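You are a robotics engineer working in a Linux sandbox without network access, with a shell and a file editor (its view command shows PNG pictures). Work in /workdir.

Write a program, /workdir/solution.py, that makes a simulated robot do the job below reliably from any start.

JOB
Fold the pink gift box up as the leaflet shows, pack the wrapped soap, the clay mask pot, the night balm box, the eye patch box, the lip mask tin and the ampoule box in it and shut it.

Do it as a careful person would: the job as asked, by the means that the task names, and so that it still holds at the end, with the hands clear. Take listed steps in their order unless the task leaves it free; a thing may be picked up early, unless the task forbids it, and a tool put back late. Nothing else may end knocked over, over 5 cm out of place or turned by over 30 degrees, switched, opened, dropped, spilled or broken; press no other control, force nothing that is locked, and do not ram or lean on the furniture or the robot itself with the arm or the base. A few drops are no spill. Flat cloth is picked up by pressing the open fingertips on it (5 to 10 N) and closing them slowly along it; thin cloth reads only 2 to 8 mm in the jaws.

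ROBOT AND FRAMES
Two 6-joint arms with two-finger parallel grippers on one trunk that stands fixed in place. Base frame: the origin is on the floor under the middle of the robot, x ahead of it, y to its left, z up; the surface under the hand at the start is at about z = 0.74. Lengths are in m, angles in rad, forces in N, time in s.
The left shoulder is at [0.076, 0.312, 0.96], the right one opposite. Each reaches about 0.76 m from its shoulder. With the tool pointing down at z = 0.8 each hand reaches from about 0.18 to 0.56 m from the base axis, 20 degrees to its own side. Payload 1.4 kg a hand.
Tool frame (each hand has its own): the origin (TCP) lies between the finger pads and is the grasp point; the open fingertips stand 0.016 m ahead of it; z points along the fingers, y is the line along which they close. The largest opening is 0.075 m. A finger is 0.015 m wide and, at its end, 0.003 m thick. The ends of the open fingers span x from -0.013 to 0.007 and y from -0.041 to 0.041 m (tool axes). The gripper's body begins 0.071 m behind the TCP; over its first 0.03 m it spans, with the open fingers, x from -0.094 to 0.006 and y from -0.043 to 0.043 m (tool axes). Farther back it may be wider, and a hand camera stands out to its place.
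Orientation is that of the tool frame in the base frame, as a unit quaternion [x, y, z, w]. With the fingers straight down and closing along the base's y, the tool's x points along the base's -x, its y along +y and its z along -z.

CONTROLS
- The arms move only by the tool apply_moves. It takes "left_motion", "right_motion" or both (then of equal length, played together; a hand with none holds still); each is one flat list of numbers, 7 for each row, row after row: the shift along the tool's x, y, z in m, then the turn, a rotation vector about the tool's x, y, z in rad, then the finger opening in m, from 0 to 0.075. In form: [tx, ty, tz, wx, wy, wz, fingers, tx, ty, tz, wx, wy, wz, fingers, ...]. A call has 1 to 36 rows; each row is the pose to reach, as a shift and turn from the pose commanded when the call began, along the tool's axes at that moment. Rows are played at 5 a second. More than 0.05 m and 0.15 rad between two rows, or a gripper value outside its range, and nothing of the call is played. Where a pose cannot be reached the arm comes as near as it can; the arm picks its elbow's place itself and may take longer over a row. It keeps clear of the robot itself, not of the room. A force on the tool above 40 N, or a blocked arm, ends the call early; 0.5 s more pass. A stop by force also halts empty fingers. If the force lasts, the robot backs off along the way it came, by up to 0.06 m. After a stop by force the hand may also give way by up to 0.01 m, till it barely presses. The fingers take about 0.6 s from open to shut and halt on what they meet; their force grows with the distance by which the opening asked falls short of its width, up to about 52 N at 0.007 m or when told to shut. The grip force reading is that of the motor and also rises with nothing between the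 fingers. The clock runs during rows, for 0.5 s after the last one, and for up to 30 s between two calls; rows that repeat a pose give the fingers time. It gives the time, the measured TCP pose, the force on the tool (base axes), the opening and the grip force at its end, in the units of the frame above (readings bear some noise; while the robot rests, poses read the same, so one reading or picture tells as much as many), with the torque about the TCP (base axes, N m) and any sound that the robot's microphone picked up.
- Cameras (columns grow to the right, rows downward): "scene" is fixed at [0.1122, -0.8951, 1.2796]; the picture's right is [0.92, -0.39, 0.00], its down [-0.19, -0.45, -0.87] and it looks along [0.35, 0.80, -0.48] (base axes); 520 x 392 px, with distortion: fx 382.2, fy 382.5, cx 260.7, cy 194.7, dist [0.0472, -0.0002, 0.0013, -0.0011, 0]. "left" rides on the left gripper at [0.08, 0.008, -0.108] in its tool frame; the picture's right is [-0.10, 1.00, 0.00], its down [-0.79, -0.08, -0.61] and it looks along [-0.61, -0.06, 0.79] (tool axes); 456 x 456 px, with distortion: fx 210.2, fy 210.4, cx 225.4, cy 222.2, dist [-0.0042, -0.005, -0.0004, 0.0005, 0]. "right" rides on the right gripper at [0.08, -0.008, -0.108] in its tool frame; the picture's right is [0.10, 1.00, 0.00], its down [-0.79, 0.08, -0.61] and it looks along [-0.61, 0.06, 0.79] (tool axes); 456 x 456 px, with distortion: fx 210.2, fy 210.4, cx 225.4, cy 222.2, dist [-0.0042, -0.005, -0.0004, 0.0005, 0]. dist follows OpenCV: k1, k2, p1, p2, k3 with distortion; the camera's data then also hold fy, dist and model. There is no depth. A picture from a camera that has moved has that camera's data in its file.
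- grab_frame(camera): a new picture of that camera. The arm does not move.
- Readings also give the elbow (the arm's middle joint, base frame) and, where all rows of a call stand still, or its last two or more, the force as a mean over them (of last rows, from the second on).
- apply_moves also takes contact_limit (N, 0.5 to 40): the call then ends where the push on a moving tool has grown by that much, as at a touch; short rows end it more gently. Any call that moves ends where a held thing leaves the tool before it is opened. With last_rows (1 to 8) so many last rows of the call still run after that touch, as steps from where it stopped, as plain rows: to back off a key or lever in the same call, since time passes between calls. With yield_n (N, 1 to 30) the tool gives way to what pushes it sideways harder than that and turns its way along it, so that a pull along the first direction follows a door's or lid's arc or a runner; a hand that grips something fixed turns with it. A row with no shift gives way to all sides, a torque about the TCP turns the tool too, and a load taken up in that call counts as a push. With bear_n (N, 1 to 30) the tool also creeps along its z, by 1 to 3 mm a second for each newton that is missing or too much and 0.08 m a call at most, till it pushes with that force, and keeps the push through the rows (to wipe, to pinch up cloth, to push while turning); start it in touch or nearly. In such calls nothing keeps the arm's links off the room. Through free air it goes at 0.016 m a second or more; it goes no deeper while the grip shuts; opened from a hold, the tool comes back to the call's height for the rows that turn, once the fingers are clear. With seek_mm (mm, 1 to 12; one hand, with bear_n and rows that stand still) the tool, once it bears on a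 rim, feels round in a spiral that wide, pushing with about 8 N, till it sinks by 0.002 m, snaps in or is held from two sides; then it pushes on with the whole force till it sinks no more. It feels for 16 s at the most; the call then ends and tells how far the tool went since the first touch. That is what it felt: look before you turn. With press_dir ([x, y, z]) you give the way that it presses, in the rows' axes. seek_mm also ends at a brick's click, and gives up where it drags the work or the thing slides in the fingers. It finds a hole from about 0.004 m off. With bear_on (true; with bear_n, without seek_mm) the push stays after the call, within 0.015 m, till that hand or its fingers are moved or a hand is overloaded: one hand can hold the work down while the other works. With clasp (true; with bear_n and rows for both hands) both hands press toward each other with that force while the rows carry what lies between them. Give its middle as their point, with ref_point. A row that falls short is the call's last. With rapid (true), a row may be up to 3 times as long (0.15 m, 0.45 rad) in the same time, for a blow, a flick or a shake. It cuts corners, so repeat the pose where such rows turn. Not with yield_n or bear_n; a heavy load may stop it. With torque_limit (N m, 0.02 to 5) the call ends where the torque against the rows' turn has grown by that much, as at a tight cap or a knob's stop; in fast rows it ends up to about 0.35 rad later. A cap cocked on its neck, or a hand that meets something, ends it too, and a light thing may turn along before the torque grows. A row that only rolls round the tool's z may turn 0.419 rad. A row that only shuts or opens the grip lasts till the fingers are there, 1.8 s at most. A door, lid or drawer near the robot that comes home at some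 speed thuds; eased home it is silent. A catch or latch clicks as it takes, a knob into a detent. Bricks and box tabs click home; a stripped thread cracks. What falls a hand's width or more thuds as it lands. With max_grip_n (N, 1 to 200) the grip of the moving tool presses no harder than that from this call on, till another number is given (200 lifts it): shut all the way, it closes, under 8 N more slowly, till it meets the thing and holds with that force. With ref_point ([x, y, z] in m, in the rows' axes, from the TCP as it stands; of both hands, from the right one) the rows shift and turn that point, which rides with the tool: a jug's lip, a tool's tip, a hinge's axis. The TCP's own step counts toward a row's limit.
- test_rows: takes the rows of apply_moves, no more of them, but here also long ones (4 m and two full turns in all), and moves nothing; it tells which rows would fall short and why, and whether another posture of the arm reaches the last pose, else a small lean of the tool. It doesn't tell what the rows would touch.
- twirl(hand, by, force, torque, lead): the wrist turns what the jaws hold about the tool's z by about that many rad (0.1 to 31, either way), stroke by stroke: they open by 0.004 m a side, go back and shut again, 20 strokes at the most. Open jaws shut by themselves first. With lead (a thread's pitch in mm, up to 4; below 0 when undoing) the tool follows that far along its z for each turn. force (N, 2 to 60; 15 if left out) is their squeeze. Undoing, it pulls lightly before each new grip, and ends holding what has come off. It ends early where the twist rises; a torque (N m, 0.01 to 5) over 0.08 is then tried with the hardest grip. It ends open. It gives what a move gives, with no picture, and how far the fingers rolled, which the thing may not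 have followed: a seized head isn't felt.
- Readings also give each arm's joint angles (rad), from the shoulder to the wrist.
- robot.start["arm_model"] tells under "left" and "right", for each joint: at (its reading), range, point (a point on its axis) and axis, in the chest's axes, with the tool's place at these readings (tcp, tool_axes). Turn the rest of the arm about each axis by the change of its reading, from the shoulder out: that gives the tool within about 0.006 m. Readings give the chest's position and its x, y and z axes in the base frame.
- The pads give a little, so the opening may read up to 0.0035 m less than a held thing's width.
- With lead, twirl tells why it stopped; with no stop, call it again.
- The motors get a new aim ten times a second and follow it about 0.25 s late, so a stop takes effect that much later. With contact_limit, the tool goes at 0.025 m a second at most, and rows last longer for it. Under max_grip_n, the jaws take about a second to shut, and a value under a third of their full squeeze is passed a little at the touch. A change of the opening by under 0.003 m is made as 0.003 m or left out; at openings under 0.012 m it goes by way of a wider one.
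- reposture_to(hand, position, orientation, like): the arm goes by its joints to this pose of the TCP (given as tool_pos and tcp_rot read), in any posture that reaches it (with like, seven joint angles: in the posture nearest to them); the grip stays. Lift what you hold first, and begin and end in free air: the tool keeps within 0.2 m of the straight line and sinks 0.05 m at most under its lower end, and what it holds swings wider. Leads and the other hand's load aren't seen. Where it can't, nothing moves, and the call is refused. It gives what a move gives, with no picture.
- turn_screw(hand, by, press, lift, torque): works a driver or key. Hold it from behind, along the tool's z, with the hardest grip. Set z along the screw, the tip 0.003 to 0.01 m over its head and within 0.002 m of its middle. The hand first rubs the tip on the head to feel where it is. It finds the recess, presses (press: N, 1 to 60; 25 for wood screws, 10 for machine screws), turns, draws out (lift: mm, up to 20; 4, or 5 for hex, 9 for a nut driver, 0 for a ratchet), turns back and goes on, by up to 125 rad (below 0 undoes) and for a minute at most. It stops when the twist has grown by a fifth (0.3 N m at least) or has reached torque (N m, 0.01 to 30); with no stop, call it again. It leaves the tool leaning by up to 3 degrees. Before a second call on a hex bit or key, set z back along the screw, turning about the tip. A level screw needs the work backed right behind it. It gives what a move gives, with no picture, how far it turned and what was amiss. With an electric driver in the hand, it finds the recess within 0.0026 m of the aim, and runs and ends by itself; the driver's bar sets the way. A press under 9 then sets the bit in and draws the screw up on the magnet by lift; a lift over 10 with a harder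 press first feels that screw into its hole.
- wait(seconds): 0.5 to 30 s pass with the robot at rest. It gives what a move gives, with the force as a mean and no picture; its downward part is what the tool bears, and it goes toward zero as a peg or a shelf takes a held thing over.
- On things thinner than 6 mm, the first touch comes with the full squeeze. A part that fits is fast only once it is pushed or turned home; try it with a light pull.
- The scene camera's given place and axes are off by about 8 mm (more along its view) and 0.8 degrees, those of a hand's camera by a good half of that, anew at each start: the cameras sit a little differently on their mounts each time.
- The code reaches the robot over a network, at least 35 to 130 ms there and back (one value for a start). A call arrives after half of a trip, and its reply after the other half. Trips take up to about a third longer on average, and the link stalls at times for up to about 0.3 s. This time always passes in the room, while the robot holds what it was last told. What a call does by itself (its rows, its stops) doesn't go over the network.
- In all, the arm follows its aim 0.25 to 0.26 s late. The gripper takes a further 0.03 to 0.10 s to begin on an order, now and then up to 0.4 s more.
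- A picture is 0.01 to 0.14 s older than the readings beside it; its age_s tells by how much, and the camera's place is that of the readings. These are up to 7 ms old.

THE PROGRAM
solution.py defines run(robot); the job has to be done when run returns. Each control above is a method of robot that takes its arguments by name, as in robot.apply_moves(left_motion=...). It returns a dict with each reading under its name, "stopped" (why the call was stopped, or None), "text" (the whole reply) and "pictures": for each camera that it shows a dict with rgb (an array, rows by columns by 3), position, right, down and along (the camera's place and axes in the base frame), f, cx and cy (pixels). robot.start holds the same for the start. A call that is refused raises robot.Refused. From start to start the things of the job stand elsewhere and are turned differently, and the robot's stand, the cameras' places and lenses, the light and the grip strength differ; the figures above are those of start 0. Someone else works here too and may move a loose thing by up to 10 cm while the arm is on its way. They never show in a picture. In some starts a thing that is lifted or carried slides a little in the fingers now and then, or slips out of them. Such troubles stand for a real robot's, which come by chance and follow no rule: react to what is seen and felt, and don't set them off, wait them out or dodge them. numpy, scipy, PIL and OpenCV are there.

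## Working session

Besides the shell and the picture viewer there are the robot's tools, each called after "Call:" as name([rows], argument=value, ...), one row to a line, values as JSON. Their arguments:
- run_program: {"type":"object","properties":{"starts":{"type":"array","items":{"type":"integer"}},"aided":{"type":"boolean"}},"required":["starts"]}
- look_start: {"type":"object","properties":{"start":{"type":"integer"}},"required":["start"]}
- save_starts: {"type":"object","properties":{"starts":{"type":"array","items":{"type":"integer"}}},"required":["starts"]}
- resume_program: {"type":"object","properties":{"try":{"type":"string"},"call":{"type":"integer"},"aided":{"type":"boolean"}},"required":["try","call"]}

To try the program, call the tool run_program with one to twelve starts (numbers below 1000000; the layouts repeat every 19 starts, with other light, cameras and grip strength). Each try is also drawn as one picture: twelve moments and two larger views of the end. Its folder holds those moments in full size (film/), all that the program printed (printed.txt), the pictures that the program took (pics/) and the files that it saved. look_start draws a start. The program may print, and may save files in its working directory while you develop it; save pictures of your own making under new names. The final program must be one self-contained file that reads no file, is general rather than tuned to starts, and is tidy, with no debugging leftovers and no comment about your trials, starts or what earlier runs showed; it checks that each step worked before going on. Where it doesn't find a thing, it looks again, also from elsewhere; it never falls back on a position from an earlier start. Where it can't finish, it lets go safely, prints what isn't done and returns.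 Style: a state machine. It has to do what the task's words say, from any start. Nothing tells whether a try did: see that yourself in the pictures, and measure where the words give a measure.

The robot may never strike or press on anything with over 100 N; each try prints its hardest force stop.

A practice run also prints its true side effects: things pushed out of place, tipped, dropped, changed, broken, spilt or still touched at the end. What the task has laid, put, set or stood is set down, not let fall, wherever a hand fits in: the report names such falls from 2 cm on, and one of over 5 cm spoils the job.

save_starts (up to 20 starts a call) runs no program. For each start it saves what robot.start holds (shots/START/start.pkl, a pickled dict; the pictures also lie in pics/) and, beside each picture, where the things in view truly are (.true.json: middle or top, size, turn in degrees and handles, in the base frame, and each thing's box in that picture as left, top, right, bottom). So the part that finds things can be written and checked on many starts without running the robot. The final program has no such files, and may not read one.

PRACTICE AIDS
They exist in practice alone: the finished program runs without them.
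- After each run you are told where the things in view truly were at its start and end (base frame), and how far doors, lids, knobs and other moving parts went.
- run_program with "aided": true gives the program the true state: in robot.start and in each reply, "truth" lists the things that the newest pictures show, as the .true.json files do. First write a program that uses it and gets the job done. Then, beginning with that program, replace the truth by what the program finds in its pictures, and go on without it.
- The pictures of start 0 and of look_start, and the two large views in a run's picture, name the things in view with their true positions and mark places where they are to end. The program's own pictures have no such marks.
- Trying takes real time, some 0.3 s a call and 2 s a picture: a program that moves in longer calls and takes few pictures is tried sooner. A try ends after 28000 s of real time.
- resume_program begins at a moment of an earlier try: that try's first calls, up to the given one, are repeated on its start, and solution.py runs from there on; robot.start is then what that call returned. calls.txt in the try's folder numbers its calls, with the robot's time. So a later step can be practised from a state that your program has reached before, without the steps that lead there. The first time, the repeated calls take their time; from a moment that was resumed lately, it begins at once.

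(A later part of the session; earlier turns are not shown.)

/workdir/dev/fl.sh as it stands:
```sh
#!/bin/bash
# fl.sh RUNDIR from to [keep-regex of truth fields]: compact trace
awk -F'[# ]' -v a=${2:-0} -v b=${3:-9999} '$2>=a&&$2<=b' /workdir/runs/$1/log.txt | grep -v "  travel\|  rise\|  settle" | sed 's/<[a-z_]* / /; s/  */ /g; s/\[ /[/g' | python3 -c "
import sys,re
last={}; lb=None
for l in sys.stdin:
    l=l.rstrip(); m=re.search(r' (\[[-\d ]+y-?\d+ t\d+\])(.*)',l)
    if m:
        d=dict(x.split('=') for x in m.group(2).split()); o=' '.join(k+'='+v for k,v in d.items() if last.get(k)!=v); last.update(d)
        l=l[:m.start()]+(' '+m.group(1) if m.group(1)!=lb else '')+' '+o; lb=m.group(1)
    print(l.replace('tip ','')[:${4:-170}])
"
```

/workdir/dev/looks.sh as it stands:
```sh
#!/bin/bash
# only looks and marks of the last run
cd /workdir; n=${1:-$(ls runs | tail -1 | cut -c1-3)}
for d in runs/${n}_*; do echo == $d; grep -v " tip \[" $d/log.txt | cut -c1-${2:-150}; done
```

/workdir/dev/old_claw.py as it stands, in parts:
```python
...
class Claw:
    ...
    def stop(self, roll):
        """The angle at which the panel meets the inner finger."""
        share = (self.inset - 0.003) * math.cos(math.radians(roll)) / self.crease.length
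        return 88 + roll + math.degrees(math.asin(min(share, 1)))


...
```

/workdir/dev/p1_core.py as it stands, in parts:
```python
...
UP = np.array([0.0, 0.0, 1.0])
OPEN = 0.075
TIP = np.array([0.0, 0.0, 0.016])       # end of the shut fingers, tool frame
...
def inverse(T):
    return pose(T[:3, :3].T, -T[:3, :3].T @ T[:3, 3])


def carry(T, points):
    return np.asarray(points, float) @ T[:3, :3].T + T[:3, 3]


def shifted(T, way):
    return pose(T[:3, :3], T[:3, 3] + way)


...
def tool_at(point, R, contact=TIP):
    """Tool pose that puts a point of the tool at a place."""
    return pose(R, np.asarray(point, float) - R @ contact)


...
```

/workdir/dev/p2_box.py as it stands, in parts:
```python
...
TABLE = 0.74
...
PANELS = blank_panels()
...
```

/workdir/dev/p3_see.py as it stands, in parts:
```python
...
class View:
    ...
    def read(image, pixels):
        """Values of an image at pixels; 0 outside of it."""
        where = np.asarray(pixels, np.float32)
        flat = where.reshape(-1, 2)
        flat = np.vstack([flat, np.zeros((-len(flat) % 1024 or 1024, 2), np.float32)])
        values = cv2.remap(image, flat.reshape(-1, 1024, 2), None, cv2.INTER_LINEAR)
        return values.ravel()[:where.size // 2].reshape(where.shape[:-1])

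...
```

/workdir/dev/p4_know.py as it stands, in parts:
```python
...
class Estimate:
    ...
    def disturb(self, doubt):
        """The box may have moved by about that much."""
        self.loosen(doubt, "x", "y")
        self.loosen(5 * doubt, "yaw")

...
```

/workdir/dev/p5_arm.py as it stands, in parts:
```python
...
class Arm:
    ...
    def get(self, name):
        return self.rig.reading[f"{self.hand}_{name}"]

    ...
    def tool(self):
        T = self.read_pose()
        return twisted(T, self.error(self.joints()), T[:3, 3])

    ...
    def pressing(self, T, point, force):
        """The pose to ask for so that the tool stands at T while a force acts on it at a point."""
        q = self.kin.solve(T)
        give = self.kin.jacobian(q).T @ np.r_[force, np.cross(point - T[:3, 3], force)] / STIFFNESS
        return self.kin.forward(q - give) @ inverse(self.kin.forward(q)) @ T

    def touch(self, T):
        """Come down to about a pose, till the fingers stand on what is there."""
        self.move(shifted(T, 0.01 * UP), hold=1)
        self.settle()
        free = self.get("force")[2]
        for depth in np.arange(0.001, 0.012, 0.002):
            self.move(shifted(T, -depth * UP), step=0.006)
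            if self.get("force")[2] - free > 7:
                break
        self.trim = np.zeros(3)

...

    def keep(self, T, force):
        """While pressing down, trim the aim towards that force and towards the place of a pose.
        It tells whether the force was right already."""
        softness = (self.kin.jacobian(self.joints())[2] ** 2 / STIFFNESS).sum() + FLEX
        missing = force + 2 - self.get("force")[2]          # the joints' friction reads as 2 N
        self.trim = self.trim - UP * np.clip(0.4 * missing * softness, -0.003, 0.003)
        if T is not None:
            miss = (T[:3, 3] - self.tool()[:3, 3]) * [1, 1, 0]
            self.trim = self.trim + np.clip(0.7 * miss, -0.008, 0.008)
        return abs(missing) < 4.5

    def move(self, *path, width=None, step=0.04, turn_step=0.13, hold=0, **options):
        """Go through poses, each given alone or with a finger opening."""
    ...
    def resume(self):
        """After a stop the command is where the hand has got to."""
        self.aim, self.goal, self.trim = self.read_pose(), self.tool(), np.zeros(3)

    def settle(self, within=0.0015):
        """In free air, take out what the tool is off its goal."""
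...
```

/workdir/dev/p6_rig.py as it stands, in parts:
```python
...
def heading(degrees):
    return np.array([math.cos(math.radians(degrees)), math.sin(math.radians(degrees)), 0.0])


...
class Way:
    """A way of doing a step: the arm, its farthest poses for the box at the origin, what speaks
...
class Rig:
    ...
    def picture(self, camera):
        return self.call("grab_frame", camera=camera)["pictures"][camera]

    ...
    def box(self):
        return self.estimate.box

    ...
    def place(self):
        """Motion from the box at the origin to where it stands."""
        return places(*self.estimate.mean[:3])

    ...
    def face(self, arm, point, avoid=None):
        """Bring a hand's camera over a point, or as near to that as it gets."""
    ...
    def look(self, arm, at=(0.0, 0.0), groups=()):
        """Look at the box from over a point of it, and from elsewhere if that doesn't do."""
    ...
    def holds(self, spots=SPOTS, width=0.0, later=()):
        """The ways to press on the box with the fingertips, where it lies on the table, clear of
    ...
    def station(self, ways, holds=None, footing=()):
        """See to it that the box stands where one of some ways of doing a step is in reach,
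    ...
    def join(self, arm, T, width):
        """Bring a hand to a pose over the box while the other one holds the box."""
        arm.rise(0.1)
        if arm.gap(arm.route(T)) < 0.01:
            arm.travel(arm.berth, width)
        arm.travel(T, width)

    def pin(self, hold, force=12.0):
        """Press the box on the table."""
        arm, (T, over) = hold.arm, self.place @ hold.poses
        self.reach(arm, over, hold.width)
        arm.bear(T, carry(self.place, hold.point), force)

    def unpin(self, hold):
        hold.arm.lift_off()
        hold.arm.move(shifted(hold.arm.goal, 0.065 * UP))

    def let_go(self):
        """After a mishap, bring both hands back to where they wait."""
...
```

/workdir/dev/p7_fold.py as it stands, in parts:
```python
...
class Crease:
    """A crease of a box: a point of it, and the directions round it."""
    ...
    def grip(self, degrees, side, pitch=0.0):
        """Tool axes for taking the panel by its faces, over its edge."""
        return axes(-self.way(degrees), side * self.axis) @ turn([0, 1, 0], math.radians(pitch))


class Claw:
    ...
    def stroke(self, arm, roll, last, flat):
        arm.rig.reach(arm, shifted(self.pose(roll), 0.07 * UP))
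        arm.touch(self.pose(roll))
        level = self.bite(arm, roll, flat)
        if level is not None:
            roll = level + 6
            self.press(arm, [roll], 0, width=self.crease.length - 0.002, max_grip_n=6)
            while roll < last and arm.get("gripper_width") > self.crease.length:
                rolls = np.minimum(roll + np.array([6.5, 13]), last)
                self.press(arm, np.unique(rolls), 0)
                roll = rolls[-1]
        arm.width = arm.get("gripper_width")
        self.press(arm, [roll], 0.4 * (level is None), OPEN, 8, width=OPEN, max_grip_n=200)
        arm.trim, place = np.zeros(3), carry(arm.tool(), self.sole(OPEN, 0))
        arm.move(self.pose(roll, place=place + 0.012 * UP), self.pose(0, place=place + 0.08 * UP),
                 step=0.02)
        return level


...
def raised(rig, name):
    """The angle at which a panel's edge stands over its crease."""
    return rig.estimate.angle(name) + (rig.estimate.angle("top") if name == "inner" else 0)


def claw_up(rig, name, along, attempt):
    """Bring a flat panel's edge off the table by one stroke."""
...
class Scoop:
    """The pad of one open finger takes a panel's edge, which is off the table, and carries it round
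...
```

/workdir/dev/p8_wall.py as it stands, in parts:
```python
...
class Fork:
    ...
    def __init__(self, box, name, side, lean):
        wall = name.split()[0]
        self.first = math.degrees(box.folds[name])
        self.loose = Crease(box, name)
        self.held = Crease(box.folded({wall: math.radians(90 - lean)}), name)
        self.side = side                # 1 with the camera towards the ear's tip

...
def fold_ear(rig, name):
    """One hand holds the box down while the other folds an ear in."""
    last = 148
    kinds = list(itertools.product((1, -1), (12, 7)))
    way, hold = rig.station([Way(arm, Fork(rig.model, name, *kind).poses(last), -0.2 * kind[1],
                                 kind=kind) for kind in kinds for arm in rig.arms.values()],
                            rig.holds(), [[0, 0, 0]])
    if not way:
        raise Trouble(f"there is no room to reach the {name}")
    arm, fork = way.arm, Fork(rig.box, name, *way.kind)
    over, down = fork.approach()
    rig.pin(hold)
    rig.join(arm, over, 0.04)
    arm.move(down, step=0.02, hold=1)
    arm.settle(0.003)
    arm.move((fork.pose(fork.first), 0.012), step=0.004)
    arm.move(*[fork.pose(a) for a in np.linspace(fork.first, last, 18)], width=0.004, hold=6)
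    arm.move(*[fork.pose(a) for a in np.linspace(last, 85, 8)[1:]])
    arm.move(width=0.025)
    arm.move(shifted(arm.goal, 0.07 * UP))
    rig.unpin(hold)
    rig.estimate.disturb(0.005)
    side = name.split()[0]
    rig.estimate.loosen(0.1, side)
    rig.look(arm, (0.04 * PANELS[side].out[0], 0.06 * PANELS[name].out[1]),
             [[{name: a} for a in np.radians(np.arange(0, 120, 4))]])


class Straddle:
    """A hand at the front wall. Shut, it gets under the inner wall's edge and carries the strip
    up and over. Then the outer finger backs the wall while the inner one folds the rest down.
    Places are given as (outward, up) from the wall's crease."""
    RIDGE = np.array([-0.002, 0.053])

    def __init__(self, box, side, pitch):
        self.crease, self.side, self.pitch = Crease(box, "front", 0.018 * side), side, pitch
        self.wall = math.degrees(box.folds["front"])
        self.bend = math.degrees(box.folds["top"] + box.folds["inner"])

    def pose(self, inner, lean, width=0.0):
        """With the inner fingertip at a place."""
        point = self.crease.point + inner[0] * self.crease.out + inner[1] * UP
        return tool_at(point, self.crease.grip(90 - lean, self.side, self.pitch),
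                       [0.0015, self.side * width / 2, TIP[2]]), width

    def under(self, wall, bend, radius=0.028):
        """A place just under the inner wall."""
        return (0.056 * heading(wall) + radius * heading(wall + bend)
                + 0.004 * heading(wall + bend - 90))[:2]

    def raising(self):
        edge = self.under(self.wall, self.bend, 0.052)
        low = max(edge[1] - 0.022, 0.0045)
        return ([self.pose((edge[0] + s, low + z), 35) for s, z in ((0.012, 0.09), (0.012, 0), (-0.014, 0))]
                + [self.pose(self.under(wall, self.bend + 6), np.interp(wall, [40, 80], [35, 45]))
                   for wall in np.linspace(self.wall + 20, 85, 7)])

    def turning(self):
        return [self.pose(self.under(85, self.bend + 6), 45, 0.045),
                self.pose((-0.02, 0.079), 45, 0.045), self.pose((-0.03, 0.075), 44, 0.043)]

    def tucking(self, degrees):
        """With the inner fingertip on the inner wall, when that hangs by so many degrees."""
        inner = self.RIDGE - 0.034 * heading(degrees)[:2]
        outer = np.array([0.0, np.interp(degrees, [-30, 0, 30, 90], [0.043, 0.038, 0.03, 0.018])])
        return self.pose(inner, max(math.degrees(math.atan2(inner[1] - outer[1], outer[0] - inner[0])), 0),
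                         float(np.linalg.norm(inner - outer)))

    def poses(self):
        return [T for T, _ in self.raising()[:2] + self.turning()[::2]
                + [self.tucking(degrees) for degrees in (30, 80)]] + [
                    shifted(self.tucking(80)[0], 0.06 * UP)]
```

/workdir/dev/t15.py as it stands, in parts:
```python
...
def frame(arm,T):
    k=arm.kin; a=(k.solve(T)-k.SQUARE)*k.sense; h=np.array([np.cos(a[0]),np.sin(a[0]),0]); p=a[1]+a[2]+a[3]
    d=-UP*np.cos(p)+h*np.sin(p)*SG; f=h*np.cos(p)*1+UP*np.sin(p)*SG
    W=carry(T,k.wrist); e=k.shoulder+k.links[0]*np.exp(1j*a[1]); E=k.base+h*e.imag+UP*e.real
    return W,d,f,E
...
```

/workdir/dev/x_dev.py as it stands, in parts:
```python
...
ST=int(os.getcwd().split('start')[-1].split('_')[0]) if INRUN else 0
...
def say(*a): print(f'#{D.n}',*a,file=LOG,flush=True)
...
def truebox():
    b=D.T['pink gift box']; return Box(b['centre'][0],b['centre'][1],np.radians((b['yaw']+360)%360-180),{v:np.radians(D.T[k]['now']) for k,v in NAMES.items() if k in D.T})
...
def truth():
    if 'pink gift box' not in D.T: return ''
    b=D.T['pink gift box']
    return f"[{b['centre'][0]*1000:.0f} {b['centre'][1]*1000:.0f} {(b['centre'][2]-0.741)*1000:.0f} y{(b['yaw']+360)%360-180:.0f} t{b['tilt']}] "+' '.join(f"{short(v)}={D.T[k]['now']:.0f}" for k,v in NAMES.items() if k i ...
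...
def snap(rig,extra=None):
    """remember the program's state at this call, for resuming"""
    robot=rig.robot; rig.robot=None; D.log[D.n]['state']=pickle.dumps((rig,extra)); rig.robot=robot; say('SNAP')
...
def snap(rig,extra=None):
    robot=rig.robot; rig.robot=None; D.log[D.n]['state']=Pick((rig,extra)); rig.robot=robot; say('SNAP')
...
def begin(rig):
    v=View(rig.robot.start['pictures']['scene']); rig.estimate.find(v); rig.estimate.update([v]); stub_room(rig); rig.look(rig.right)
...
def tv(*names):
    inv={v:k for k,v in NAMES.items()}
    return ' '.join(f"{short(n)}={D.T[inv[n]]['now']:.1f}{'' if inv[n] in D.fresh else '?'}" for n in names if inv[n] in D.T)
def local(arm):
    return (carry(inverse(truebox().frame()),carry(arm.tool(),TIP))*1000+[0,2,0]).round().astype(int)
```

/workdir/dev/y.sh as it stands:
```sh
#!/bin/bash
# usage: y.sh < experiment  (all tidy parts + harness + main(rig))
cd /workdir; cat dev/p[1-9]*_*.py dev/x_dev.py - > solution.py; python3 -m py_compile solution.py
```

```bash
cd /workdir
python3 - <<'E'
s=open('dev/p5_arm.py').read()
a=s.index('    def touch(self, T):'); b=s.index('    def keep(self')
s=s[:a]+'''    def touch(self, T, force=7.0):
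        """Come down to about a pose, till the fingers stand on what is there."""
        self.move(shifted(T, 0.011 * UP), hold=1)
        self.settle()
        free = self.get("force")[2]
        for depth in np.arange(-0.001, 0.012, 0.002):
            self.move(shifted(T, -depth * UP), step=0.006)
            if self.get("force")[2] - free > force:
                break

    def bear(self, T, point, force):
        """Come down to about a pose, and press with that force on a point under the fingers."""
        self.touch(T, 5.0)
        sunk = (self.tool()[2, 3] - T[2, 3]) * UP
        self.move(self.pressing(shifted(T, sunk), point + sunk, force * UP), step=0.005, hold=1)
        for _ in range(3):
            if self.keep(None, force):
                break
            self.move(hold=1)

'''+s[b:]
open('dev/p5_arm.py','w').write(s)
s=open('dev/p7_fold.py').read()
s=s.replace("        arm.touch(self.pose(roll))\n","        arm.touch(self.pose(roll))\n        arm.trim = np.zeros(3)\n")
open('dev/p7_fold.py','w').write(s)
s=open('dev/p8_wall.py').read()
s=s.replace("itertools.product((1, -1), (12, 7))","itertools.product((1, -1), (5, 12))").replace("-0.2 * kind[1],","0.2 * kind[1],")
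s=s.replace('''    arm.move(width=0.025)
''','''    arm.move(width=0, max_grip_n=5)
    arm.move(shifted(arm.goal, fork.righting), step=0.004, hold=1)
    arm.move(width=0.025, max_grip_n=200)
''')
s=s.replace('''        self.side = side                # 1''','''        self.righting = -0.009 * (UP + Crease(box, wall).out)     # pulls the side upright
        self.side = side                # 1''')
a=s.index('class Straddle')
s=s[:a]+'''class Straddle:
    """A hand at the front wall. Shut, it gets under the inner wall's edge. The inner fingertip
    then bends the strip and carries it up; the outer one backs the wall for the tuck.
    Places are given as (outward, up) from the wall's crease."""
    GRIP = 0.031                        # how far from its crease the inner wall is pushed

    def __init__(self, box, side, pitch):
        self.crease, self.side, self.pitch = Crease(box, "front", 0.018 * side), side, pitch
        self.wall = math.degrees(box.folds["front"])
        self.bend = math.degrees(box.folds["top"] + box.folds["inner"])

    def pose(self, inner, lean, width=0.0):
        """With the inner fingertip at a place."""
        point = self.crease.point + inner[0] * self.crease.out + inner[1] * UP
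        return tool_at(point, self.crease.grip(90 - lean, self.side, self.pitch),
                       [0.0015, self.side * width / 2, TIP[2]]), width

    def under(self, wall, bend, radius=GRIP):
        """A place on the outside of the inner wall."""
        return (0.056 * heading(wall) + radius * heading(wall + bend)
                + 0.002 * heading(wall + bend - 90))[:2]

    def approach(self):
        edge = self.under(self.wall, self.bend, 0.052)
        low = max(edge[1] - 0.022, 0.0045)
        return [self.pose((edge[0] + 0.012, low + z), 35) for z in (0.09, 0.0)] + [
            self.pose((edge[0] - 0.014, low), 35)]

    def raising(self):
        return [self.pose(self.under(wall, bend), 35, width) for wall, bend, width in (
            (2, 45, 0.0), (4, 65, 0.0), (10, 85, 0.02), (22, 92, 0.04), (36, 95, 0.045),
            (50, 95, 0.045), (64, 95, 0.045), (78, 97, 0.043), (90, 102, 0.04))]

    def tucking(self, bend):
        inner = self.under(91, bend)
        outer = np.array([0.0, np.interp(bend, [100, 140, 180], [0.029, 0.024, 0.025])])
        lean = max(math.degrees(math.atan2(inner[1] - outer[1], outer[0] - inner[0])), 0)
        return self.pose(inner, min(lean, 35), float(np.linalg.norm(inner - outer)))

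    def poses(self):
        return [T for T, _ in self.approach()[:2] + self.raising()[2::3]
                + [self.tucking(bend) for bend in (130, 170)]] + [
                    shifted(self.tucking(170)[0], 0.06 * UP)]
'''
open('dev/p8_wall.py','w').write(s)
E
dev/y.sh <<'E'
RESUME=('039_start5',157)
def main(rig,extra):
    for n in ('far front ear','far back ear','near front ear','near back ear'): fold_ear(rig,n)
    snap(rig,1)
    for attempt in range(10):
        if raised(rig,'inner')>13: break
        try: claw_up(rig,'inner',0.0,attempt)
        except Halt: rig.let_go()
        rig.estimate.disturb(0.01)
        rig.look(rig.right,(0,0.1),[[{'inner':a} for a in np.radians(np.arange(0,50,3))]])
    kinds=[(side,pitch) for side in (1,-1) for pitch in (0,12,-12,24,-24)]
    way,hold=rig.station([Way(arm,Straddle(rig.model,*k).poses(),0.2*abs(k[1]),kind=k) for k in kinds for arm in rig.arms.values()],rig.holds([('floor',-0.055)]),[[0,0.08,0]])
    rig.look(way.arm,(0,0.1))
    arm=way.arm; S=Straddle(rig.box,*way.kind); say('WAY',arm.hand,way.kind,hold.point); snap(rig,(way,hold))
    def show(): say('S',local(arm),f"w {arm.get('gripper_width')*1000:.0f} g {arm.get('grip_force'):.0f}",np.round(arm.get('force')),tv('front','top','inner','near','far','near front ear','far front ear'),truth().split(']')[0])
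    R=S.approach(); rig.pin(hold,16); rig.join(arm,R[0][0],0)
    arm.move(shifted(R[1][0],0.008*UP),step=0.02,hold=1); arm.settle(0.002); show()
    for r in R[1:]+S.raising(): arm.move(r,step=0.012); show()
    for d in (110,120,130,140,150,160,170,180):
        arm.move(S.tucking(d),step=0.008,max_grip_n=30); show()
    arm.move(width=0,hold=3); show()
    arm.move(width=0.03,hold=2,max_grip_n=200); show()
    arm.move(shifted(arm.goal,0.06*UP)); show(); rig.unpin(hold)
    rig.face(rig.right,carry(rig.box.frame(),[0,0.05,0])); rig.picture('right'); snap(rig,1)
E
```

```text
(no output)
```

Call:
resume_program(try="039_start5", call=157, aided=true)

```text
start 5: the program ran to its end; ended at 553 s after 204 calls; force stops 1, the hardest at 40 N; side effects: gift box is still touched; picture: runs/040_start5/film.png
truly, at the start (base frame, m): pink gift box middle [0.446, -0.199, 0.741], turned 176.0 degrees; wrapped soap middle [0.505, 0.244, 0.755], turned -86.0 degrees; pink gift box inside top [0.446, -0.2, 0.742], turned 176.0 degrees; clay mask pot middle [0.52, 0.155, 0.755], turned -69.0 degrees; night balm box middle [0.599, 0.169, 0.755], turned -87.0 degrees; eye patch box middle [0.426, 0.231, 0.754], turned -77.0 degrees; lip mask tin middle [0.441, 0.142, 0.753], turned -90.0 degrees; ampoule box middle [0.584, 0.257, 0.753], turned -78.0 degrees; pink gift box right front ear middle [0.332, -0.089, 0.741], turned to -0.0 degrees (shut 90.0, open 0.0); pink gift box right side middle [0.324, -0.19, 0.741], turned to 0.0 degrees (shut 90.0, open 0.0); goods tray middle [0.512, 0.2, 0.747], turned -81.0 degrees; pink gift box inner wall middle [0.458, -0.042, 0.741], turned to -0.0 degrees (shut 90.0, open 0.0); pink gift box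 wall top middle [0.456, -0.07, 0.741], turned to -0.0 degrees (shut 90.0, open 0.0); pink gift box front wall middle [0.453, -0.099, 0.741], turned to -0.0 degrees (shut 90.0, open 0.0); pink gift box right back ear middle [0.317, -0.29, 0.741], turned to 0.0 degrees (shut 90.0, open 0.0); pink gift box back wall middle [0.438, -0.299, 0.741], turned to -0.0 degrees (shut 90.0, open 0.0)
truly, at the end (base frame, m): pink gift box middle [0.408, -0.22, 0.741], turned 177.0 degrees; wrapped soap middle [0.505, 0.244, 0.755], turned -86.0 degrees; pink gift box inside top [0.408, -0.221, 0.742], turned 177.0 degrees; clay mask pot middle [0.52, 0.155, 0.755], turned -69.0 degrees; night balm box middle [0.599, 0.169, 0.755], turned -87.0 degrees; eye patch box middle [0.426, 0.231, 0.754], turned -77.0 degrees; lip mask tin middle [0.441, 0.142, 0.753], turned -90.0 degrees; ampoule box middle [0.584, 0.257, 0.753], turned -78.0 degrees; pink gift box inner wall middle [0.417, -0.065, 0.75], turned to 18.6 degrees (shut 90.0, open 0.0); pink gift box back wall middle [0.402, -0.321, 0.741], turned to 0.0 degrees (shut 90.0, open 0.0); pink gift box wall top middle [0.415, -0.091, 0.741], turned to 0.9 degrees (shut 90.0, open 0.0); pink gift box right back ear middle [0.334, -0.293, 0.767], turned to 78.9 degrees (shut 90.0, open 0.0); pink gift box left back ear middle [0.482, -0.302, 0.775], turned to 78.3 degrees (shut 90.0, open 0.0); pink gift box front wall middle [0.413, -0.119, 0.741], turned to 0.0 degrees (shut 90.0, open 0.0); pink gift box right side middle [0.311, -0.214, 0.767], turned to 89.5 degrees (shut 90.0, open 0.0); pink gift box left side middle [0.512, -0.226, 0.765], turned to 69.8 degrees (shut 90.0, open 0.0)
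truly, parts that move: pink gift box right front ear turns from 90 (shut) to 0 (open) degrees: -0 at the start, -32.2 to 143.7 on the way, 78 at the end; pink gift box right side turns from 90 (shut) to 0 (open) degrees: 0 at the start, 0 to 155 on the way, 89.5 at the end; pink gift box inner wall turns from 90 (shut) to 0 (open) degrees: -0 at the start, -0 to 40.3 on the way, 18.6 at the end; pink gift box wall top turns from 90 (shut) to 0 (open) degrees: -0 at the start, -0.4 to 13.9 on the way, 0.9 at the end; pink gift box front wall turns from 90 (shut) to 0 (open) degrees: -0 at the start, -0.6 to 1.6 on the way, 0 at the end; pink gift box right back ear turns from 90 (shut) to 0 (open) degrees: 0 at the start, -32.5 to 145 on the way, 78.9 at the end; pink gift box back wall turns from 90 (shut) to 0 (open) degrees: -0 at the start, -0.6 to 0.1 on the way, 0 at the end; pink gift box left side turns from 90 (shut) to 0 (open) degrees: 0 at the start, 0 to 147.3 on the way, 69.8 at the end
```

```bash
cd /workdir; dev/looks.sh 040 160| sed 's/LOOK //; s/True //' ; dev/fl.sh 040_start5 168 200 130; echo; dev/fl.sh 040_start5 345 370 130
```

```text
== runs/040_start5
#170 good 0.61 at 0.404 -0.210 -1 err [ 1.4 -4.  -0.1] near 90/88 far 86/84 nfe -13/-13 nbe -11/-14? 0.2s
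#194 good 0.59 at 0.405 -0.211 -1 err [-2.2 -1.3 -0.6] near 90/88 far 87/86 nfe -13/-13 ffe 81/79 nbe -12/-14? 0.6s
#219 good 0.59 at 0.405 -0.211 -1 err [-1.7 -0.6 -0.6] near 90/88? far 88/86 nfe -13/-13 ffe 80/79 nbe -12/-14? fbe 76/79 0.6s
#241 good 0.60 at 0.407 -0.210 -1 err [ 0.8  0.3 -0.1] near 88/89 far 88/86 nfe 80/79 ffe 81/79 nbe -13/-14 fbe 78/79? 0.6s
#266 good 0.61 at 0.406 -0.212 -1 err [ 1.  -2.7 -0.4] near 89/90 far 88/86? nfe 80/79 ffe 80/79 nbe 79/80 fbe 78/79? 0.7s
#266 SNAP
#280 STOP stopped in row 2 (right hand): the held thing left the tool; the commanded pose is now the measured one
#289 good 0.59 at 0.404 -0.214 -3 err [ 1.1 -2.7 -0.3] near 89/90 far 87/79 nfe 80/78 ffe 80/79 nbe 79/80 fbe 78/79? 0.4s
#306 good 0.53 at 0.413 -0.222 -0 err [-1.3  1.1 -0.4] near 90/90 far 87/86 inner 6/4 nfe 79/78 ffe 80/79 nbe 78/79? fbe 78/78 0.4s
#320 STOP stopped in row 2 (right hand): the held thing left the tool; the commanded pose is now the measured one
#329 BAD 0.52 at 0.416 -0.247 -5 err [-1.6 -1.4 -0.5] near 90/90 far 87/70 inner 17/17 nfe 79/78 ffe 80/79 nbe 78/79 fbe 78/78? 0.4s
#344 good 0.54 at 0.404 -0.224 -3 err [-2.   0.3 -0. ] near 91/90 far 71/70 inner 17/17? nfe 78/78 ffe 79/79 nbe 79/79 fbe 78/78 0.1s
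#348 good 0.48 at 0.411 -0.226 -3 err [ 5.4 -2.1 -0.5] near 91/90 far 71/70? inner 17/17 nfe 78/78 ffe 79/79 nbe 79/79 fbe 78/78? 0.2s
#348 WAY left (-1, -24) [ 0.    -0.055  0.741]
#348 SNAP
#359 S [-11 189  13] w 0 g 39 [-1.  0.  4.] front=0.0 top=0.3 inner=17.2 near=89.5 far=69.8 nfe=78.0? ffe=78.6? [407 -218 0 y-3 t0
#360 S [-12 189   7] w 0 g 40 [-3.  3.  5.] front=0.0 top=0.3 inner=17.2 near=89.5 far=69.8 nfe=78.0? ffe=78.6? [407 -218 0 y-3 t0
#361 STOP stopped in row 3 (left hand): the force on the tool passed its limit at 40 N (the readings are from after the 
#361 TROUBLE the left hand was stopped: stopped in row 3 (left hand): the force on the tool passed its limit at 40 N (the readings are from after the stop); the
#170 LOOK good True 0.61 at 0.404 -0.210 -1 err [1.4 -4. -0.1] near 90/88 far 86/84 nfe -13/-13 nbe -11/-14? 0.2s
#173 touch l [345 -42 12] err [-2 2 0] w 0.0 g 38 F [0 0 3] [403 -204 0 y-1 t0] near=88 far=84 nfe=-13 nbe=-14
#175 touch l [348 -46 4] err [1 -2 2] w 0.0 g 38 F [-3 3 6] [404 -206 0 y-1 t0] ffe=-1
#176 touch l [350 -47 4] err [2 -3 4] w 0.0 g 38 F [-3 3 8] [406 -208 0 y-1 t0] 
#177 bear l [350 -44 2] err [20 -27 21] w 0.0 g 38 F [2 -3 7] 
#178 bear l [350 -44 1] err [20 -27 21] w 0.0 g 37 F [-6 4 16] 
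#180 fold_ear r [504 -97 28] err [-1 -1 1] w 40.0 g 0 F [-1 0 1] fbe=-1
#181 fold_ear r [505 -96 27] err [0 1 0] w 12.0 g 0 F [-8 -4 1] 
#182 fold_ear r [479 -175 28] err [-1 0 -1] w 4.2 g 1 F [-8 -3 0] [406 -208 1 y-1 t0] far=82 ffe=144
#183 fold_ear r [480 -176 28] err [-1 0 -1] w 4.2 g 0 F [-6 -2 0] 
#184 fold_ear r [460 -136 29] err [-1 -1 -1] w 3.9 g 0 F [-3 -1 0] [406 -208 0 y-1 t0] ffe=83
#185 fold_ear r [460 -136 30] err [-1 -1 -1] w 1.7 g 8 F [-7 -2 0] [407 -208 0 y0 t0] far=83 ffe=85
#186 fold_ear r [455 -135 23] err [2 0 1] w 2.0 g 5 F [8 2 3] [407 -208 1 y0 t0] far=92
#187 fold_ear r [454 -135 22] err [1 0 1] w 24.9 g 0 F [1 0 1] [407 -208 0 y0 t0] far=86 ffe=79
#188 fold_ear r [457 -134 86] err [5 1 -6] w 24.9 g 0 F [0 0 -2] 
#189 lift_off l [350 -47 17] err [1 -2 1] w 0.0 g 37 F [1 -2 -3] 
#190 unpin l [353 -50 85] err [4 -6 4] w 0.0 g 38 F [0 0 -3] 
#194 LOOK good True 0.59 at 0.405 -0.211 -1 err [-2.2 -1.3 -0.6] near 90/88 far 87/86 nfe -13/-13 ffe 81/79 nbe -12/-14? 0.6s
#198 touch l [405 -44 15] err [-1 2 2] w 0.0 g 38 F [-1 0 2] 

#348 LOOK good True 0.48 at 0.411 -0.226 -3 err [5.4 -2.1 -0.5] near 91/90 far 71/70? inner 17/17 nfe 78/78 ffe 79/79 nbe 79/79 fb
#348 WAY left (-1, -24) [0. -0.055 0.741]
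#348 SNAP
#350 touch r [405 -287 12] err [-3 -6 -1] w 0.0 g 32 F [0 0 2] [406 -222 0 y-3 t0] near=90 far=70 inner=17 nfe=78 nbe=79 fbe=78
#352 touch r [408 -282 3] err [0 -1 1] w 0.0 g 32 F [-1 0 3] 
#353 touch r [408 -282 1] err [0 -1 0] w 0.0 g 32 F [-3 0 3] 
#354 touch r [408 -281 0] err [0 0 2] w 0.0 g 32 F [-3 -1 4] [407 -220 0 y-3 t0] 
#355 touch r [408 -280 0] err [0 1 3] w 0.0 g 32 F [-1 -1 7] 
#356 touch r [409 -278 0] err [1 3 5] w 0.0 g 33 F [-2 -3 10] [407 -218 0 y-3 t0] 
#357 bear r [408 -281 -2] err [12 27 23] w 0.0 g 33 F [0 0 16] 
#359 _run_code l [406 -30 13] err [0 2 0] w 0.0 g 39 F [-1 0 4] 
#359 S [-11 189 13] w 0 g 39 [-1. 0. 4.] front=0.0 top=0.3 inner=17.2 near=89.5 far=69.8 nfe=78.0? ffe=78.6? [407 -218 0 y-3 t0
#360 _run_code l [405 -31 7] err [-1 2 1] w 0.0 g 40 F [-3 3 5] 
#360 S [-12 189 7] w 0 g 40 [-3. 3. 5.] front=0.0 top=0.3 inner=17.2 near=89.5 far=69.8 nfe=78.0? ffe=78.6? [407 -218 0 y-3 t0
#361 _run_code l [405 -37 9] err [0 21 3] w 0.0 g 0 F [-1 1 2] [408 -220 0 y-3 t0] top=1 inner=19
#361 STOP stopped in row 3 (left hand): the force on the tool passed its limit at 40 N (the readings are from after the
#361 TROUBLE the left hand was stopped: stopped in row 3 (left hand): the force on the tool passed its limit at 40 N (the readings
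```

```bash
cd /workdir; dev/fl.sh 040_start5 267 329 125
```

```text
#270 touch r [404 -58 12] err [-1 -1 1] w 75.0 g 0 F [0 1 2] [405 -207 0 y-1 t0] near=90 far=86 nfe=79 ffe=79 nbe=80
#272 touch r [405 -58 3] err [-1 -1 2] w 74.8 g 0 F [-5 -3 4] 
#273 touch r [404 -57 2] err [-1 0 3] w 74.8 g 0 F [-5 -4 5] 
#274 touch r [404 -57 2] err [-2 1 5] w 74.8 g 0 F [-4 -3 7] 
#275 touch r [404 -57 1] err [-2 1 6] w 74.8 g 0 F [0 -1 10] 
#276 press r [404 -57 -1] err [-9 4 16] w 74.8 g 0 F [3 -1 22] 
#277 bite r [403 -56 -1] err [-9 6 16] w 63.0 g 8 F [4 3 22] [405 -203 0 y-1 t0] nfe=78
#278 press r [404 -58 1] err [-6 1 16] w 62.7 g 8 F [3 2 23] top=3 inner=3
#279 press r [404 -61 7] err [-5 14 19] w 61.9 g 4 F [3 1 23] top=11 inner=11 ffe=82
#280 press r [406 -68 14] err [-2 22 27] w 49.6 g 0 F [2 1 7] far=81 ffe=108
#280 STOP stopped in row 2 (right hand): the held thing left the tool; the commanded pose is now the measured one
#281 back_out l [259 378 201] err [0 0 0] w 19.9 g 0 F [1 0 0] 
#282 back_out r [407 -62 19] err [1 5 5] w 68.9 g 0 F [3 2 12] [404 -204 0 y-2 t0] far=79 ffe=111
#283 back_out r [408 -76 54] err [0 0 -8] w 69.7 g 0 F [-1 0 -2] [403 -209 0 y-3 t0] ffe=80
#284 back_out r [410 -76 104] err [3 1 -8] w 69.7 g 0 F [1 0 -2] ffe=79 fbe=79
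#289 LOOK good True 0.59 at 0.404 -0.214 -3 err [1.1 -2.7 -0.3] near 89/90 far 87/79 nfe 80/78 ffe 80/79 nbe 79/80 fbe 78/79?
#291 touch r [417 -64 9] err [-3 -3 -2] w 74.5 g 0 F [0 -1 2] 
#294 touch r [418 -61 3] err [-2 -1 1] w 74.5 g 0 F [0 0 5] 
#295 touch r [418 -62 2] err [-2 -1 2] w 74.5 g 0 F [-3 -3 8] 
#296 press r [414 -64 -2] err [4 4 10] w 74.2 g 0 F [2 -1 26] 
#297 bite r [418 -62 -2] err [7 6 10] w 62.4 g 9 F [-1 2 24] [404 -206 0 y-3 t0] 
#298 press r [416 -63 0] err [7 3 12] w 62.4 g 9 F [1 3 27] top=3 inner=4
#299 press r [416 -66 7] err [11 16 17] w 61.6 g 5 F [1 2 24] top=12 inner=12
#300 press r [419 -72 13] err [13 25 23] w 50.7 g 4 F [-4 4 21] [409 -215 0 y-1 t0] far=85 top=13 inner=20 ffe=87 fbe=78
#301 press r [417 -64 20] err [2 9 12] w 74.2 g 0 F [-5 0 10] [414 -218 0 y0 t0] far=90 inner=4 ffe=89 nbe=79
#302 stroke r [417 -58 76] err [0 0 -4] w 74.8 g 0 F [-5 -3 0] [414 -221 0 y0 t0] far=86 ffe=79
#306 LOOK good True 0.53 at 0.413 -0.222 -0 err [-1.3 1.1 -0.4] near 90/90 far 87/86 inner 6/4 nfe 79/78 ffe 80/79 nbe 78/79?
#308 touch r [408 -72 11] err [-2 -4 -2] w 74.8 g 0 F [0 0 3] 
#311 touch r [409 -70 4] err [-1 -2 1] w 74.8 g 0 F [0 0 2] 
#312 touch r [409 -69 3] err [-1 -1 2] w 74.8 g 0 F [-3 -3 4] 
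#313 touch r [409 -69 2] err [-1 -1 3] w 74.8 g 0 F [-2 -2 6] 
#314 touch r [409 -69 2] err [-1 -1 5] w 74.8 g 0 F [-3 -3 9] 
#315 press r [409 -71 -1] err [-7 -6 13] w 74.5 g 0 F [1 2 25] 
#316 bite r [409 -75 -1] err [-7 -10 13] w 64.1 g 14 F [6 3 21] top=1 inner=5
#317 press r [408 -77 2] err [-7 2 15] w 61.3 g 14 F [5 4 24] top=5 inner=11
#318 press r [409 -79 8] err [-5 17 20] w 57.4 g 10 F [3 3 23] top=12 inner=19 ffe=85
#319 press r [410 -81 13] err [-2 28 28] w 53.2 g 4 F [4 6 20] far=79 top=14 inner=24 ffe=124
#320 press r [411 -82 21] err [-2 35 43] w 47.3 g 1 F [3 2 2] [413 -225 0 y0 t0] far=68 top=8 inner=40 ffe=121
#320 STOP stopped in row 2 (right hand): the held thing left the tool; the commanded pose is now the measured one
#321 back_out l [259 379 200] err [0 0 0] w 75.0 g 0 F [0 -1 -1] [412 -226 0 y-1 t0] inner=17
#322 back_out r [411 -77 28] err [0 4 6] w 69.4 g 0 F [4 2 7] far=67 ffe=130
#323 back_out r [414 -96 58] err [1 0 -8] w 70.0 g 0 F [2 0 -2] [418 -243 0 y-4 t0] far=68 ffe=102
#324 back_out r [413 -95 108] err [0 1 -8] w 70.0 g 0 F [1 0 -3] [418 -244 0 y-4 t0] far=70 ffe=79
#329 LOOK BAD True 0.52 at 0.416 -0.247 -5 err [-1.6 -1.4 -0.5] near 90/90 far 87/70 inner 17/17 nfe 79/78 ffe 80/79 nbe 78/7
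```

```bash
cd /workdir; dev/fl.sh 039_start0 4 209 110 | grep -v "touch\|back_out\|slide\|lean\|bear\|lift_off" | sed 's/err \[[^]]*\] //' | cut -c1-100
```

```text
#10 press r [540 -200 -2] w 74.9 g 0 F [0 2 22] 
#11 bite r [542 -199 -3] w 61.9 g 6 F [-3 -2 20] [427 -201 0 y4 t0] 
#12 bite r [545 -198 -3] w 74.4 g 0 F [4 1 21] [426 -202 0 y4 t0] 
#13 press r [545 -198 -3] w 74.6 g 0 F [-2 0 24] 
#14 bite r [548 -197 -4] w 61.6 g 4 F [3 1 22] [429 -201 0 y4 t0] 
#15 bite r [550 -196 -4] w 74.4 g 0 F [5 1 22] [426 -202 0 y4 t0] 
#16 press r [551 -195 -4] w 74.4 g 0 F [3 1 23] 
#17 bite r [551 -194 -4] w 62.1 g 5 F [1 0 23] [430 -201 0 y4 t0] 
#18 bite r [554 -194 -4] w 74.6 g 0 F [3 1 22] [428 -201 0 y4 t0] 
#19 press r [559 -193 -1] w 74.6 g 0 F [-1 0 24] [429 -201 0 y4 t0] 
#20 bite r [559 -192 -2] w 61.6 g 2 F [0 0 21] [434 -200 0 y4 t0] 
#21 bite r [554 -193 -2] w 74.9 g 0 F [-1 0 21] [429 -201 0 y5 t0] 
#22 press r [554 -193 -2] w 74.9 g 0 F [-1 0 22] 
#22 SHORT an: row 1 (row 1: the arm can't take that pose from this posture; short by 0.004 m and 0.0
#31 LOOK good True 0.72 at 0.421 -0.203 6 0.4s
#37 press r [552 -187 -10] w 74.4 g 0 F [-4 0 31] [444 -204 0 y4 t0] 
#38 bite r [555 -187 -8] w 65.3 g 19 F [4 1 30] [447 -203 0 y4 t0] 
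#39 press r [553 -185 -8] w 65.3 g 5 F [4 2 39] far=9
#40 press r [559 -186 8] w 63.7 g 0 F [-3 0 15] [448 -203 0 y3 t0] 
#40 STOP stopped in row 2 (right hand): the force on the tool passed its limit at 47 N (the readings
#49 LOOK good True 0.72 at 0.445 -0.204 3 0.4s
#55 press r [560 -192 -7] w 74.4 g 0 F [1 -3 27] 
#56 bite r [566 -192 -5] w 62.4 g 5 F [4 -2 27] 
#57 bite r [562 -192 -5] w 74.6 g 0 F [-4 -3 27] 
#58 press r [559 -193 -10] w 74.4 g 0 F [9 -3 30] 
#59 bite r [557 -193 -9] w 62.7 g 6 F [2 -4 27] [464 -197 0 y2 t0] 
#60 bite r [559 -193 -10] w 74.1 g 0 F [2 -3 27] [463 -197 0 y2 t0] 
#61 press r [559 -194 -11] w 74.1 g 0 F [-2 -2 33] 
#62 bite r [560 -193 -10] w 61.9 g 6 F [-2 -3 30] [463 -198 0 y2 t0] 
#63 bite r [556 -194 -10] w 74.6 g 0 F [1 -4 30] [463 -197 0 y2 t0] 
#64 press r [556 -194 -10] w 74.6 g 0 F [-5 -3 30] 
#65 bite r [561 -194 -9] w 61.6 g 4 F [4 -2 28] [463 -198 0 y2 t0] 
#66 bite r [556 -194 -9] w 74.6 g 0 F [0 -3 28] [464 -197 0 y2 t0] 
#67 press r [556 -194 -7] w 74.6 g 0 F [6 -2 27] 
#68 press r [560 -193 -1] w 74.6 g 0 F [-3 -3 13] 
#69 stroke r [554 -193 65] w 74.6 g 0 F [-1 0 -2] [463 -197 0 y2 t0] 
#73 LOOK good True 0.69 at 0.462 -0.199 2 0.4s
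#84 LOOK good True 0.71 at 0.438 -0.206 3 0.2s
#90 press r [546 -205 -7] w 74.4 g 0 F [-1 -3 27] 
#91 bite r [549 -204 -6] w 67.3 g 25 F [8 1 27] 
#92 press r [547 -204 -7] w 67.3 g 5 F [5 -2 28] 
#93 press r [537 -205 -3] w 50.2 g 0 F [-1 -4 30] [444 -202 0 y3 t0] far=4
#94 press r [554 -203 10] w 74.4 g 0 F [-2 -2 23] 
#95 stroke r [556 -203 67] w 74.9 g 0 F [-9 -1 0] [443 -202 0 y3 t0] 
#99 LOOK good True 0.70 at 0.443 -0.204 2 far 5/4 0.4s
#105 press r [554 -193 -6] w 74.6 g 0 F [1 -3 27] 
#106 bite r [559 -193 -5] w 61.4 g 2 F [3 -1 26] [459 -195 0 y1 t0] 
#107 bite r [555 -194 -5] w 74.6 g 0 F [-2 -2 26] [460 -195 0 y1 t0] 
#108 press r [551 -195 -11] w 74.6 g 0 F [5 -2 28] 
#109 bite r [550 -195 -10] w 63.2 g 6 F [-2 -3 27] [461 -195 0 y0 t0] 
#110 bite r [546 -195 -9] w 74.6 g 0 F [-2 -5 29] [462 -195 0 y0 t0] 
#111 press r [545 -196 -11] w 74.6 g 0 F [-4 -1 31] 
#112 bite r [545 -196 -10] w 62.1 g 8 F [2 -2 26] [461 -195 0 y0 t0] 
#113 bite r [542 -196 -10] w 74.6 g 0 F [-2 -2 27] [462 -195 0 y0 t0] 
#114 press r [542 -196 -11] w 74.6 g 0 F [-5 -2 29] 
#115 bite r [547 -196 -8] w 62.9 g 6 F [4 0 28] 
#116 bite r [543 -196 -9] w 74.6 g 0 F [-4 -2 26] 
#117 press r [544 -196 -6] w 74.6 g 0 F [5 -1 28] 
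#118 press r [547 -195 -2] w 74.6 g 0 F [5 -1 14] 
#119 stroke r [541 -196 64] w 74.9 g 0 F [0 -1 -1] [457 -197 0 y1 t0] 
#123 LOOK good True 0.61 at 0.456 -0.198 1 far 4/4 0.4s
#126 SHORT an: row 1 (row 1: the arm can't take that pose from this posture; short by 0.006 m and 0.
#135 LOOK good True 0.65 at 0.472 -0.188 -2 far 4/4 0.4s
#146 LOOK good True 0.74 at 0.451 -0.189 -6 far 4/4 0.2s
#155 press r [564 -202 -6] w 74.6 g 0 F [-2 0 23] 
#156 bite r [566 -202 -5] w 62.1 g 4 F [-3 -1 22] [455 -186 0 y-5 t0] 
#157 bite r [569 -202 -6] w 74.6 g 0 F [6 0 22] [454 -186 0 y-5 t0] 
#158 press r [570 -206 -8] w 74.6 g 0 F [-4 1 27] [454 -187 0 y-5 t0] 
#159 bite r [572 -206 -7] w 61.9 g 4 F [-2 2 24] [462 -187 0 y-6 t0] 
#160 bite r [569 -207 -7] w 74.4 g 0 F [-2 1 26] [455 -187 0 y-6 t0] 
#161 press r [569 -208 -6] w 74.4 g 0 F [-4 2 26] 
#162 bite r [575 -209 -6] w 61.1 g 1 F [-2 2 21] [457 -187 0 y-6 t0] 
#163 bite r [569 -208 -4] w 74.6 g 0 F [-4 1 23] [454 -187 0 y-5 t0] 
#164 press r [569 -208 -4] w 74.9 g 0 F [1 4 21] 
#165 bite r [572 -209 -4] w 61.4 g 2 F [1 3 20] [460 -187 0 y-6 t0] 
#166 bite r [567 -209 -4] w 74.6 g 0 F [-4 3 21] [456 -187 0 y-6 t0] 
#167 press r [565 -210 -5] w 74.6 g 0 F [4 4 20] 
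#168 press r [567 -209 -2] w 74.9 g 0 F [5 1 11] 
#169 stroke r [566 -210 73] w 74.9 g 0 F [4 1 -1] [455 -187 0 y-6 t0] 
#173 LOOK good True 0.66 at 0.454 -0.189 -6 far 5/4 0.4s
#181 press r [567 -202 -6] w 74.6 g 0 F [-2 0 23] 
#182 bite r [567 -202 -6] w 64.2 g 14 F [6 1 21] [459 -188 0 y-6 t0] 
#183 press r [569 -204 -3] w 60.1 g 13 F [3 1 26] far=12
#184 press r [564 -204 3] w 49.9 g 0 F [1 1 20] [458 -188 0 y-6 t0] far=5
#185 press r [580 -205 11] w 74.6 g 0 F [-2 0 11] 
#186 stroke r [599 -206 78] w 74.9 g 0 F [-4 0 1] [456 -189 0 y-6 t0] 
#190 LOOK good True 0.67 at 0.455 -0.191 -6 far 6/5 0.4s
#198 press r [567 -205 -5] w 74.9 g 0 F [5 0 22] 
#199 bite r [567 -205 -4] w 63.7 g 14 F [-1 0 22] [456 -190 0 y-6 t0] far=6
#200 press r [566 -205 -2] w 58.8 g 12 F [1 0 24] far=14
#201 press r [563 -205 4] w 56.4 g 9 F [0 0 23] far=28
#202 press r [559 -207 11] w 52.0 g 4 F [4 2 13] [453 -190 0 y-6 t0] far=40
#203 press r [550 -209 14] w 48.1 g 3 F [0 0 13] [446 -191 0 y-7 t0] far=48
#204 press r [563 -210 28] w 74.4 g 0 F [1 2 7] far=19
#205 stroke r [583 -214 76] w 74.9 g 0 F [-8 1 0] [439 -193 0 y-7 t0] 
#209 LOOK good True 0.62 at 0.438 -0.195 -7 far 20/19 0.4s
```

```bash
cd /workdir
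dev/y.sh <<'E'
def main(rig):
    begin(rig)
    for name,push,lean in (('far',0.02,7),('near',0.03,7),('far',0.03,3),('near',0.02,12)) if ST%2 else (('far',0.03,7),('near',0.02,7),('far',0.04,12),('near',0.04,3)):
        if raised(rig,name)>8: continue
        kinds=list(itertools.product((1,-1),(lean,),(0,12,-12)))
        way,hold=rig.station([Way(arm,Scoop(Crease(rig.model,name,0.03*PANELS[name].axis[1]),8,*k).poses(160),0.1*abs(k[2]),kind=k) for k in kinds for arm in [rig.right]],rig.holds(),[[0,0,0],Crease(rig.model,name).at(0.07,0)])
        arm=way.arm; c=Crease(rig.box,name,0.03*PANELS[name].axis[1]); side,_,pitch=way.kind; R=c.grip(90-lean,side,pitch)
        corner=[0.0015-0.0055*np.sign(pitch),-side*OPEN/2,TIP[2]]
        def at(out,z): 
            p=c.at(c.length+out,0); p[2]=TABLE+z; return tool_at(p,R,corner)
        def show(t=''):
            b=truebox(); p=carry(inverse(b.frame()),carry(arm.tool(),corner)); say('S',t,f'gap {abs(p[0])*1000-148:.1f} z {p[2]*1000:.1f}',np.round(arm.get('force')),tv(name),truth().split(']')[0])
        say('TRY',name,push,lean,way.kind,hold.point)
        rig.pin(hold,20); rig.join(arm,at(0.007,0.08),OPEN); arm.touch(at(0.007,0.0003),5); show('down')
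        z0=carry(arm.goal,corner)[2]-TABLE
        def cmd(push,z):
            F=0.25*1000*push*c.out; T=at(0,z); return arm.pressing(T,carry(T,corner),F)
        arm.move(cmd(push,z0),step=0.008,hold=1); show('pre')
        for k in range(1,6):
            arm.move(cmd(push,z0+0.002*k),step=0.0007); show()
        for a in (12,20,30,45):
            e=c.at(c.length,a); T=tool_at(e-0.001*UP,R,corner); arm.move(arm.pressing(T,e,0.25*1000*push*c.out*np.interp(a,[10,45],[1,0.5])),step=0.003); show(a)
        arm.resume(); arm.move(shifted(arm.goal,0.02*c.out)); arm.move(shifted(arm.goal,0.05*UP)); rig.unpin(hold)
        rig.estimate.disturb(0.02); rig.look(rig.right,(0,0),[[{name:a} for a in np.radians(np.arange(0,50,3))]])
E
```

```text
(no output)
```

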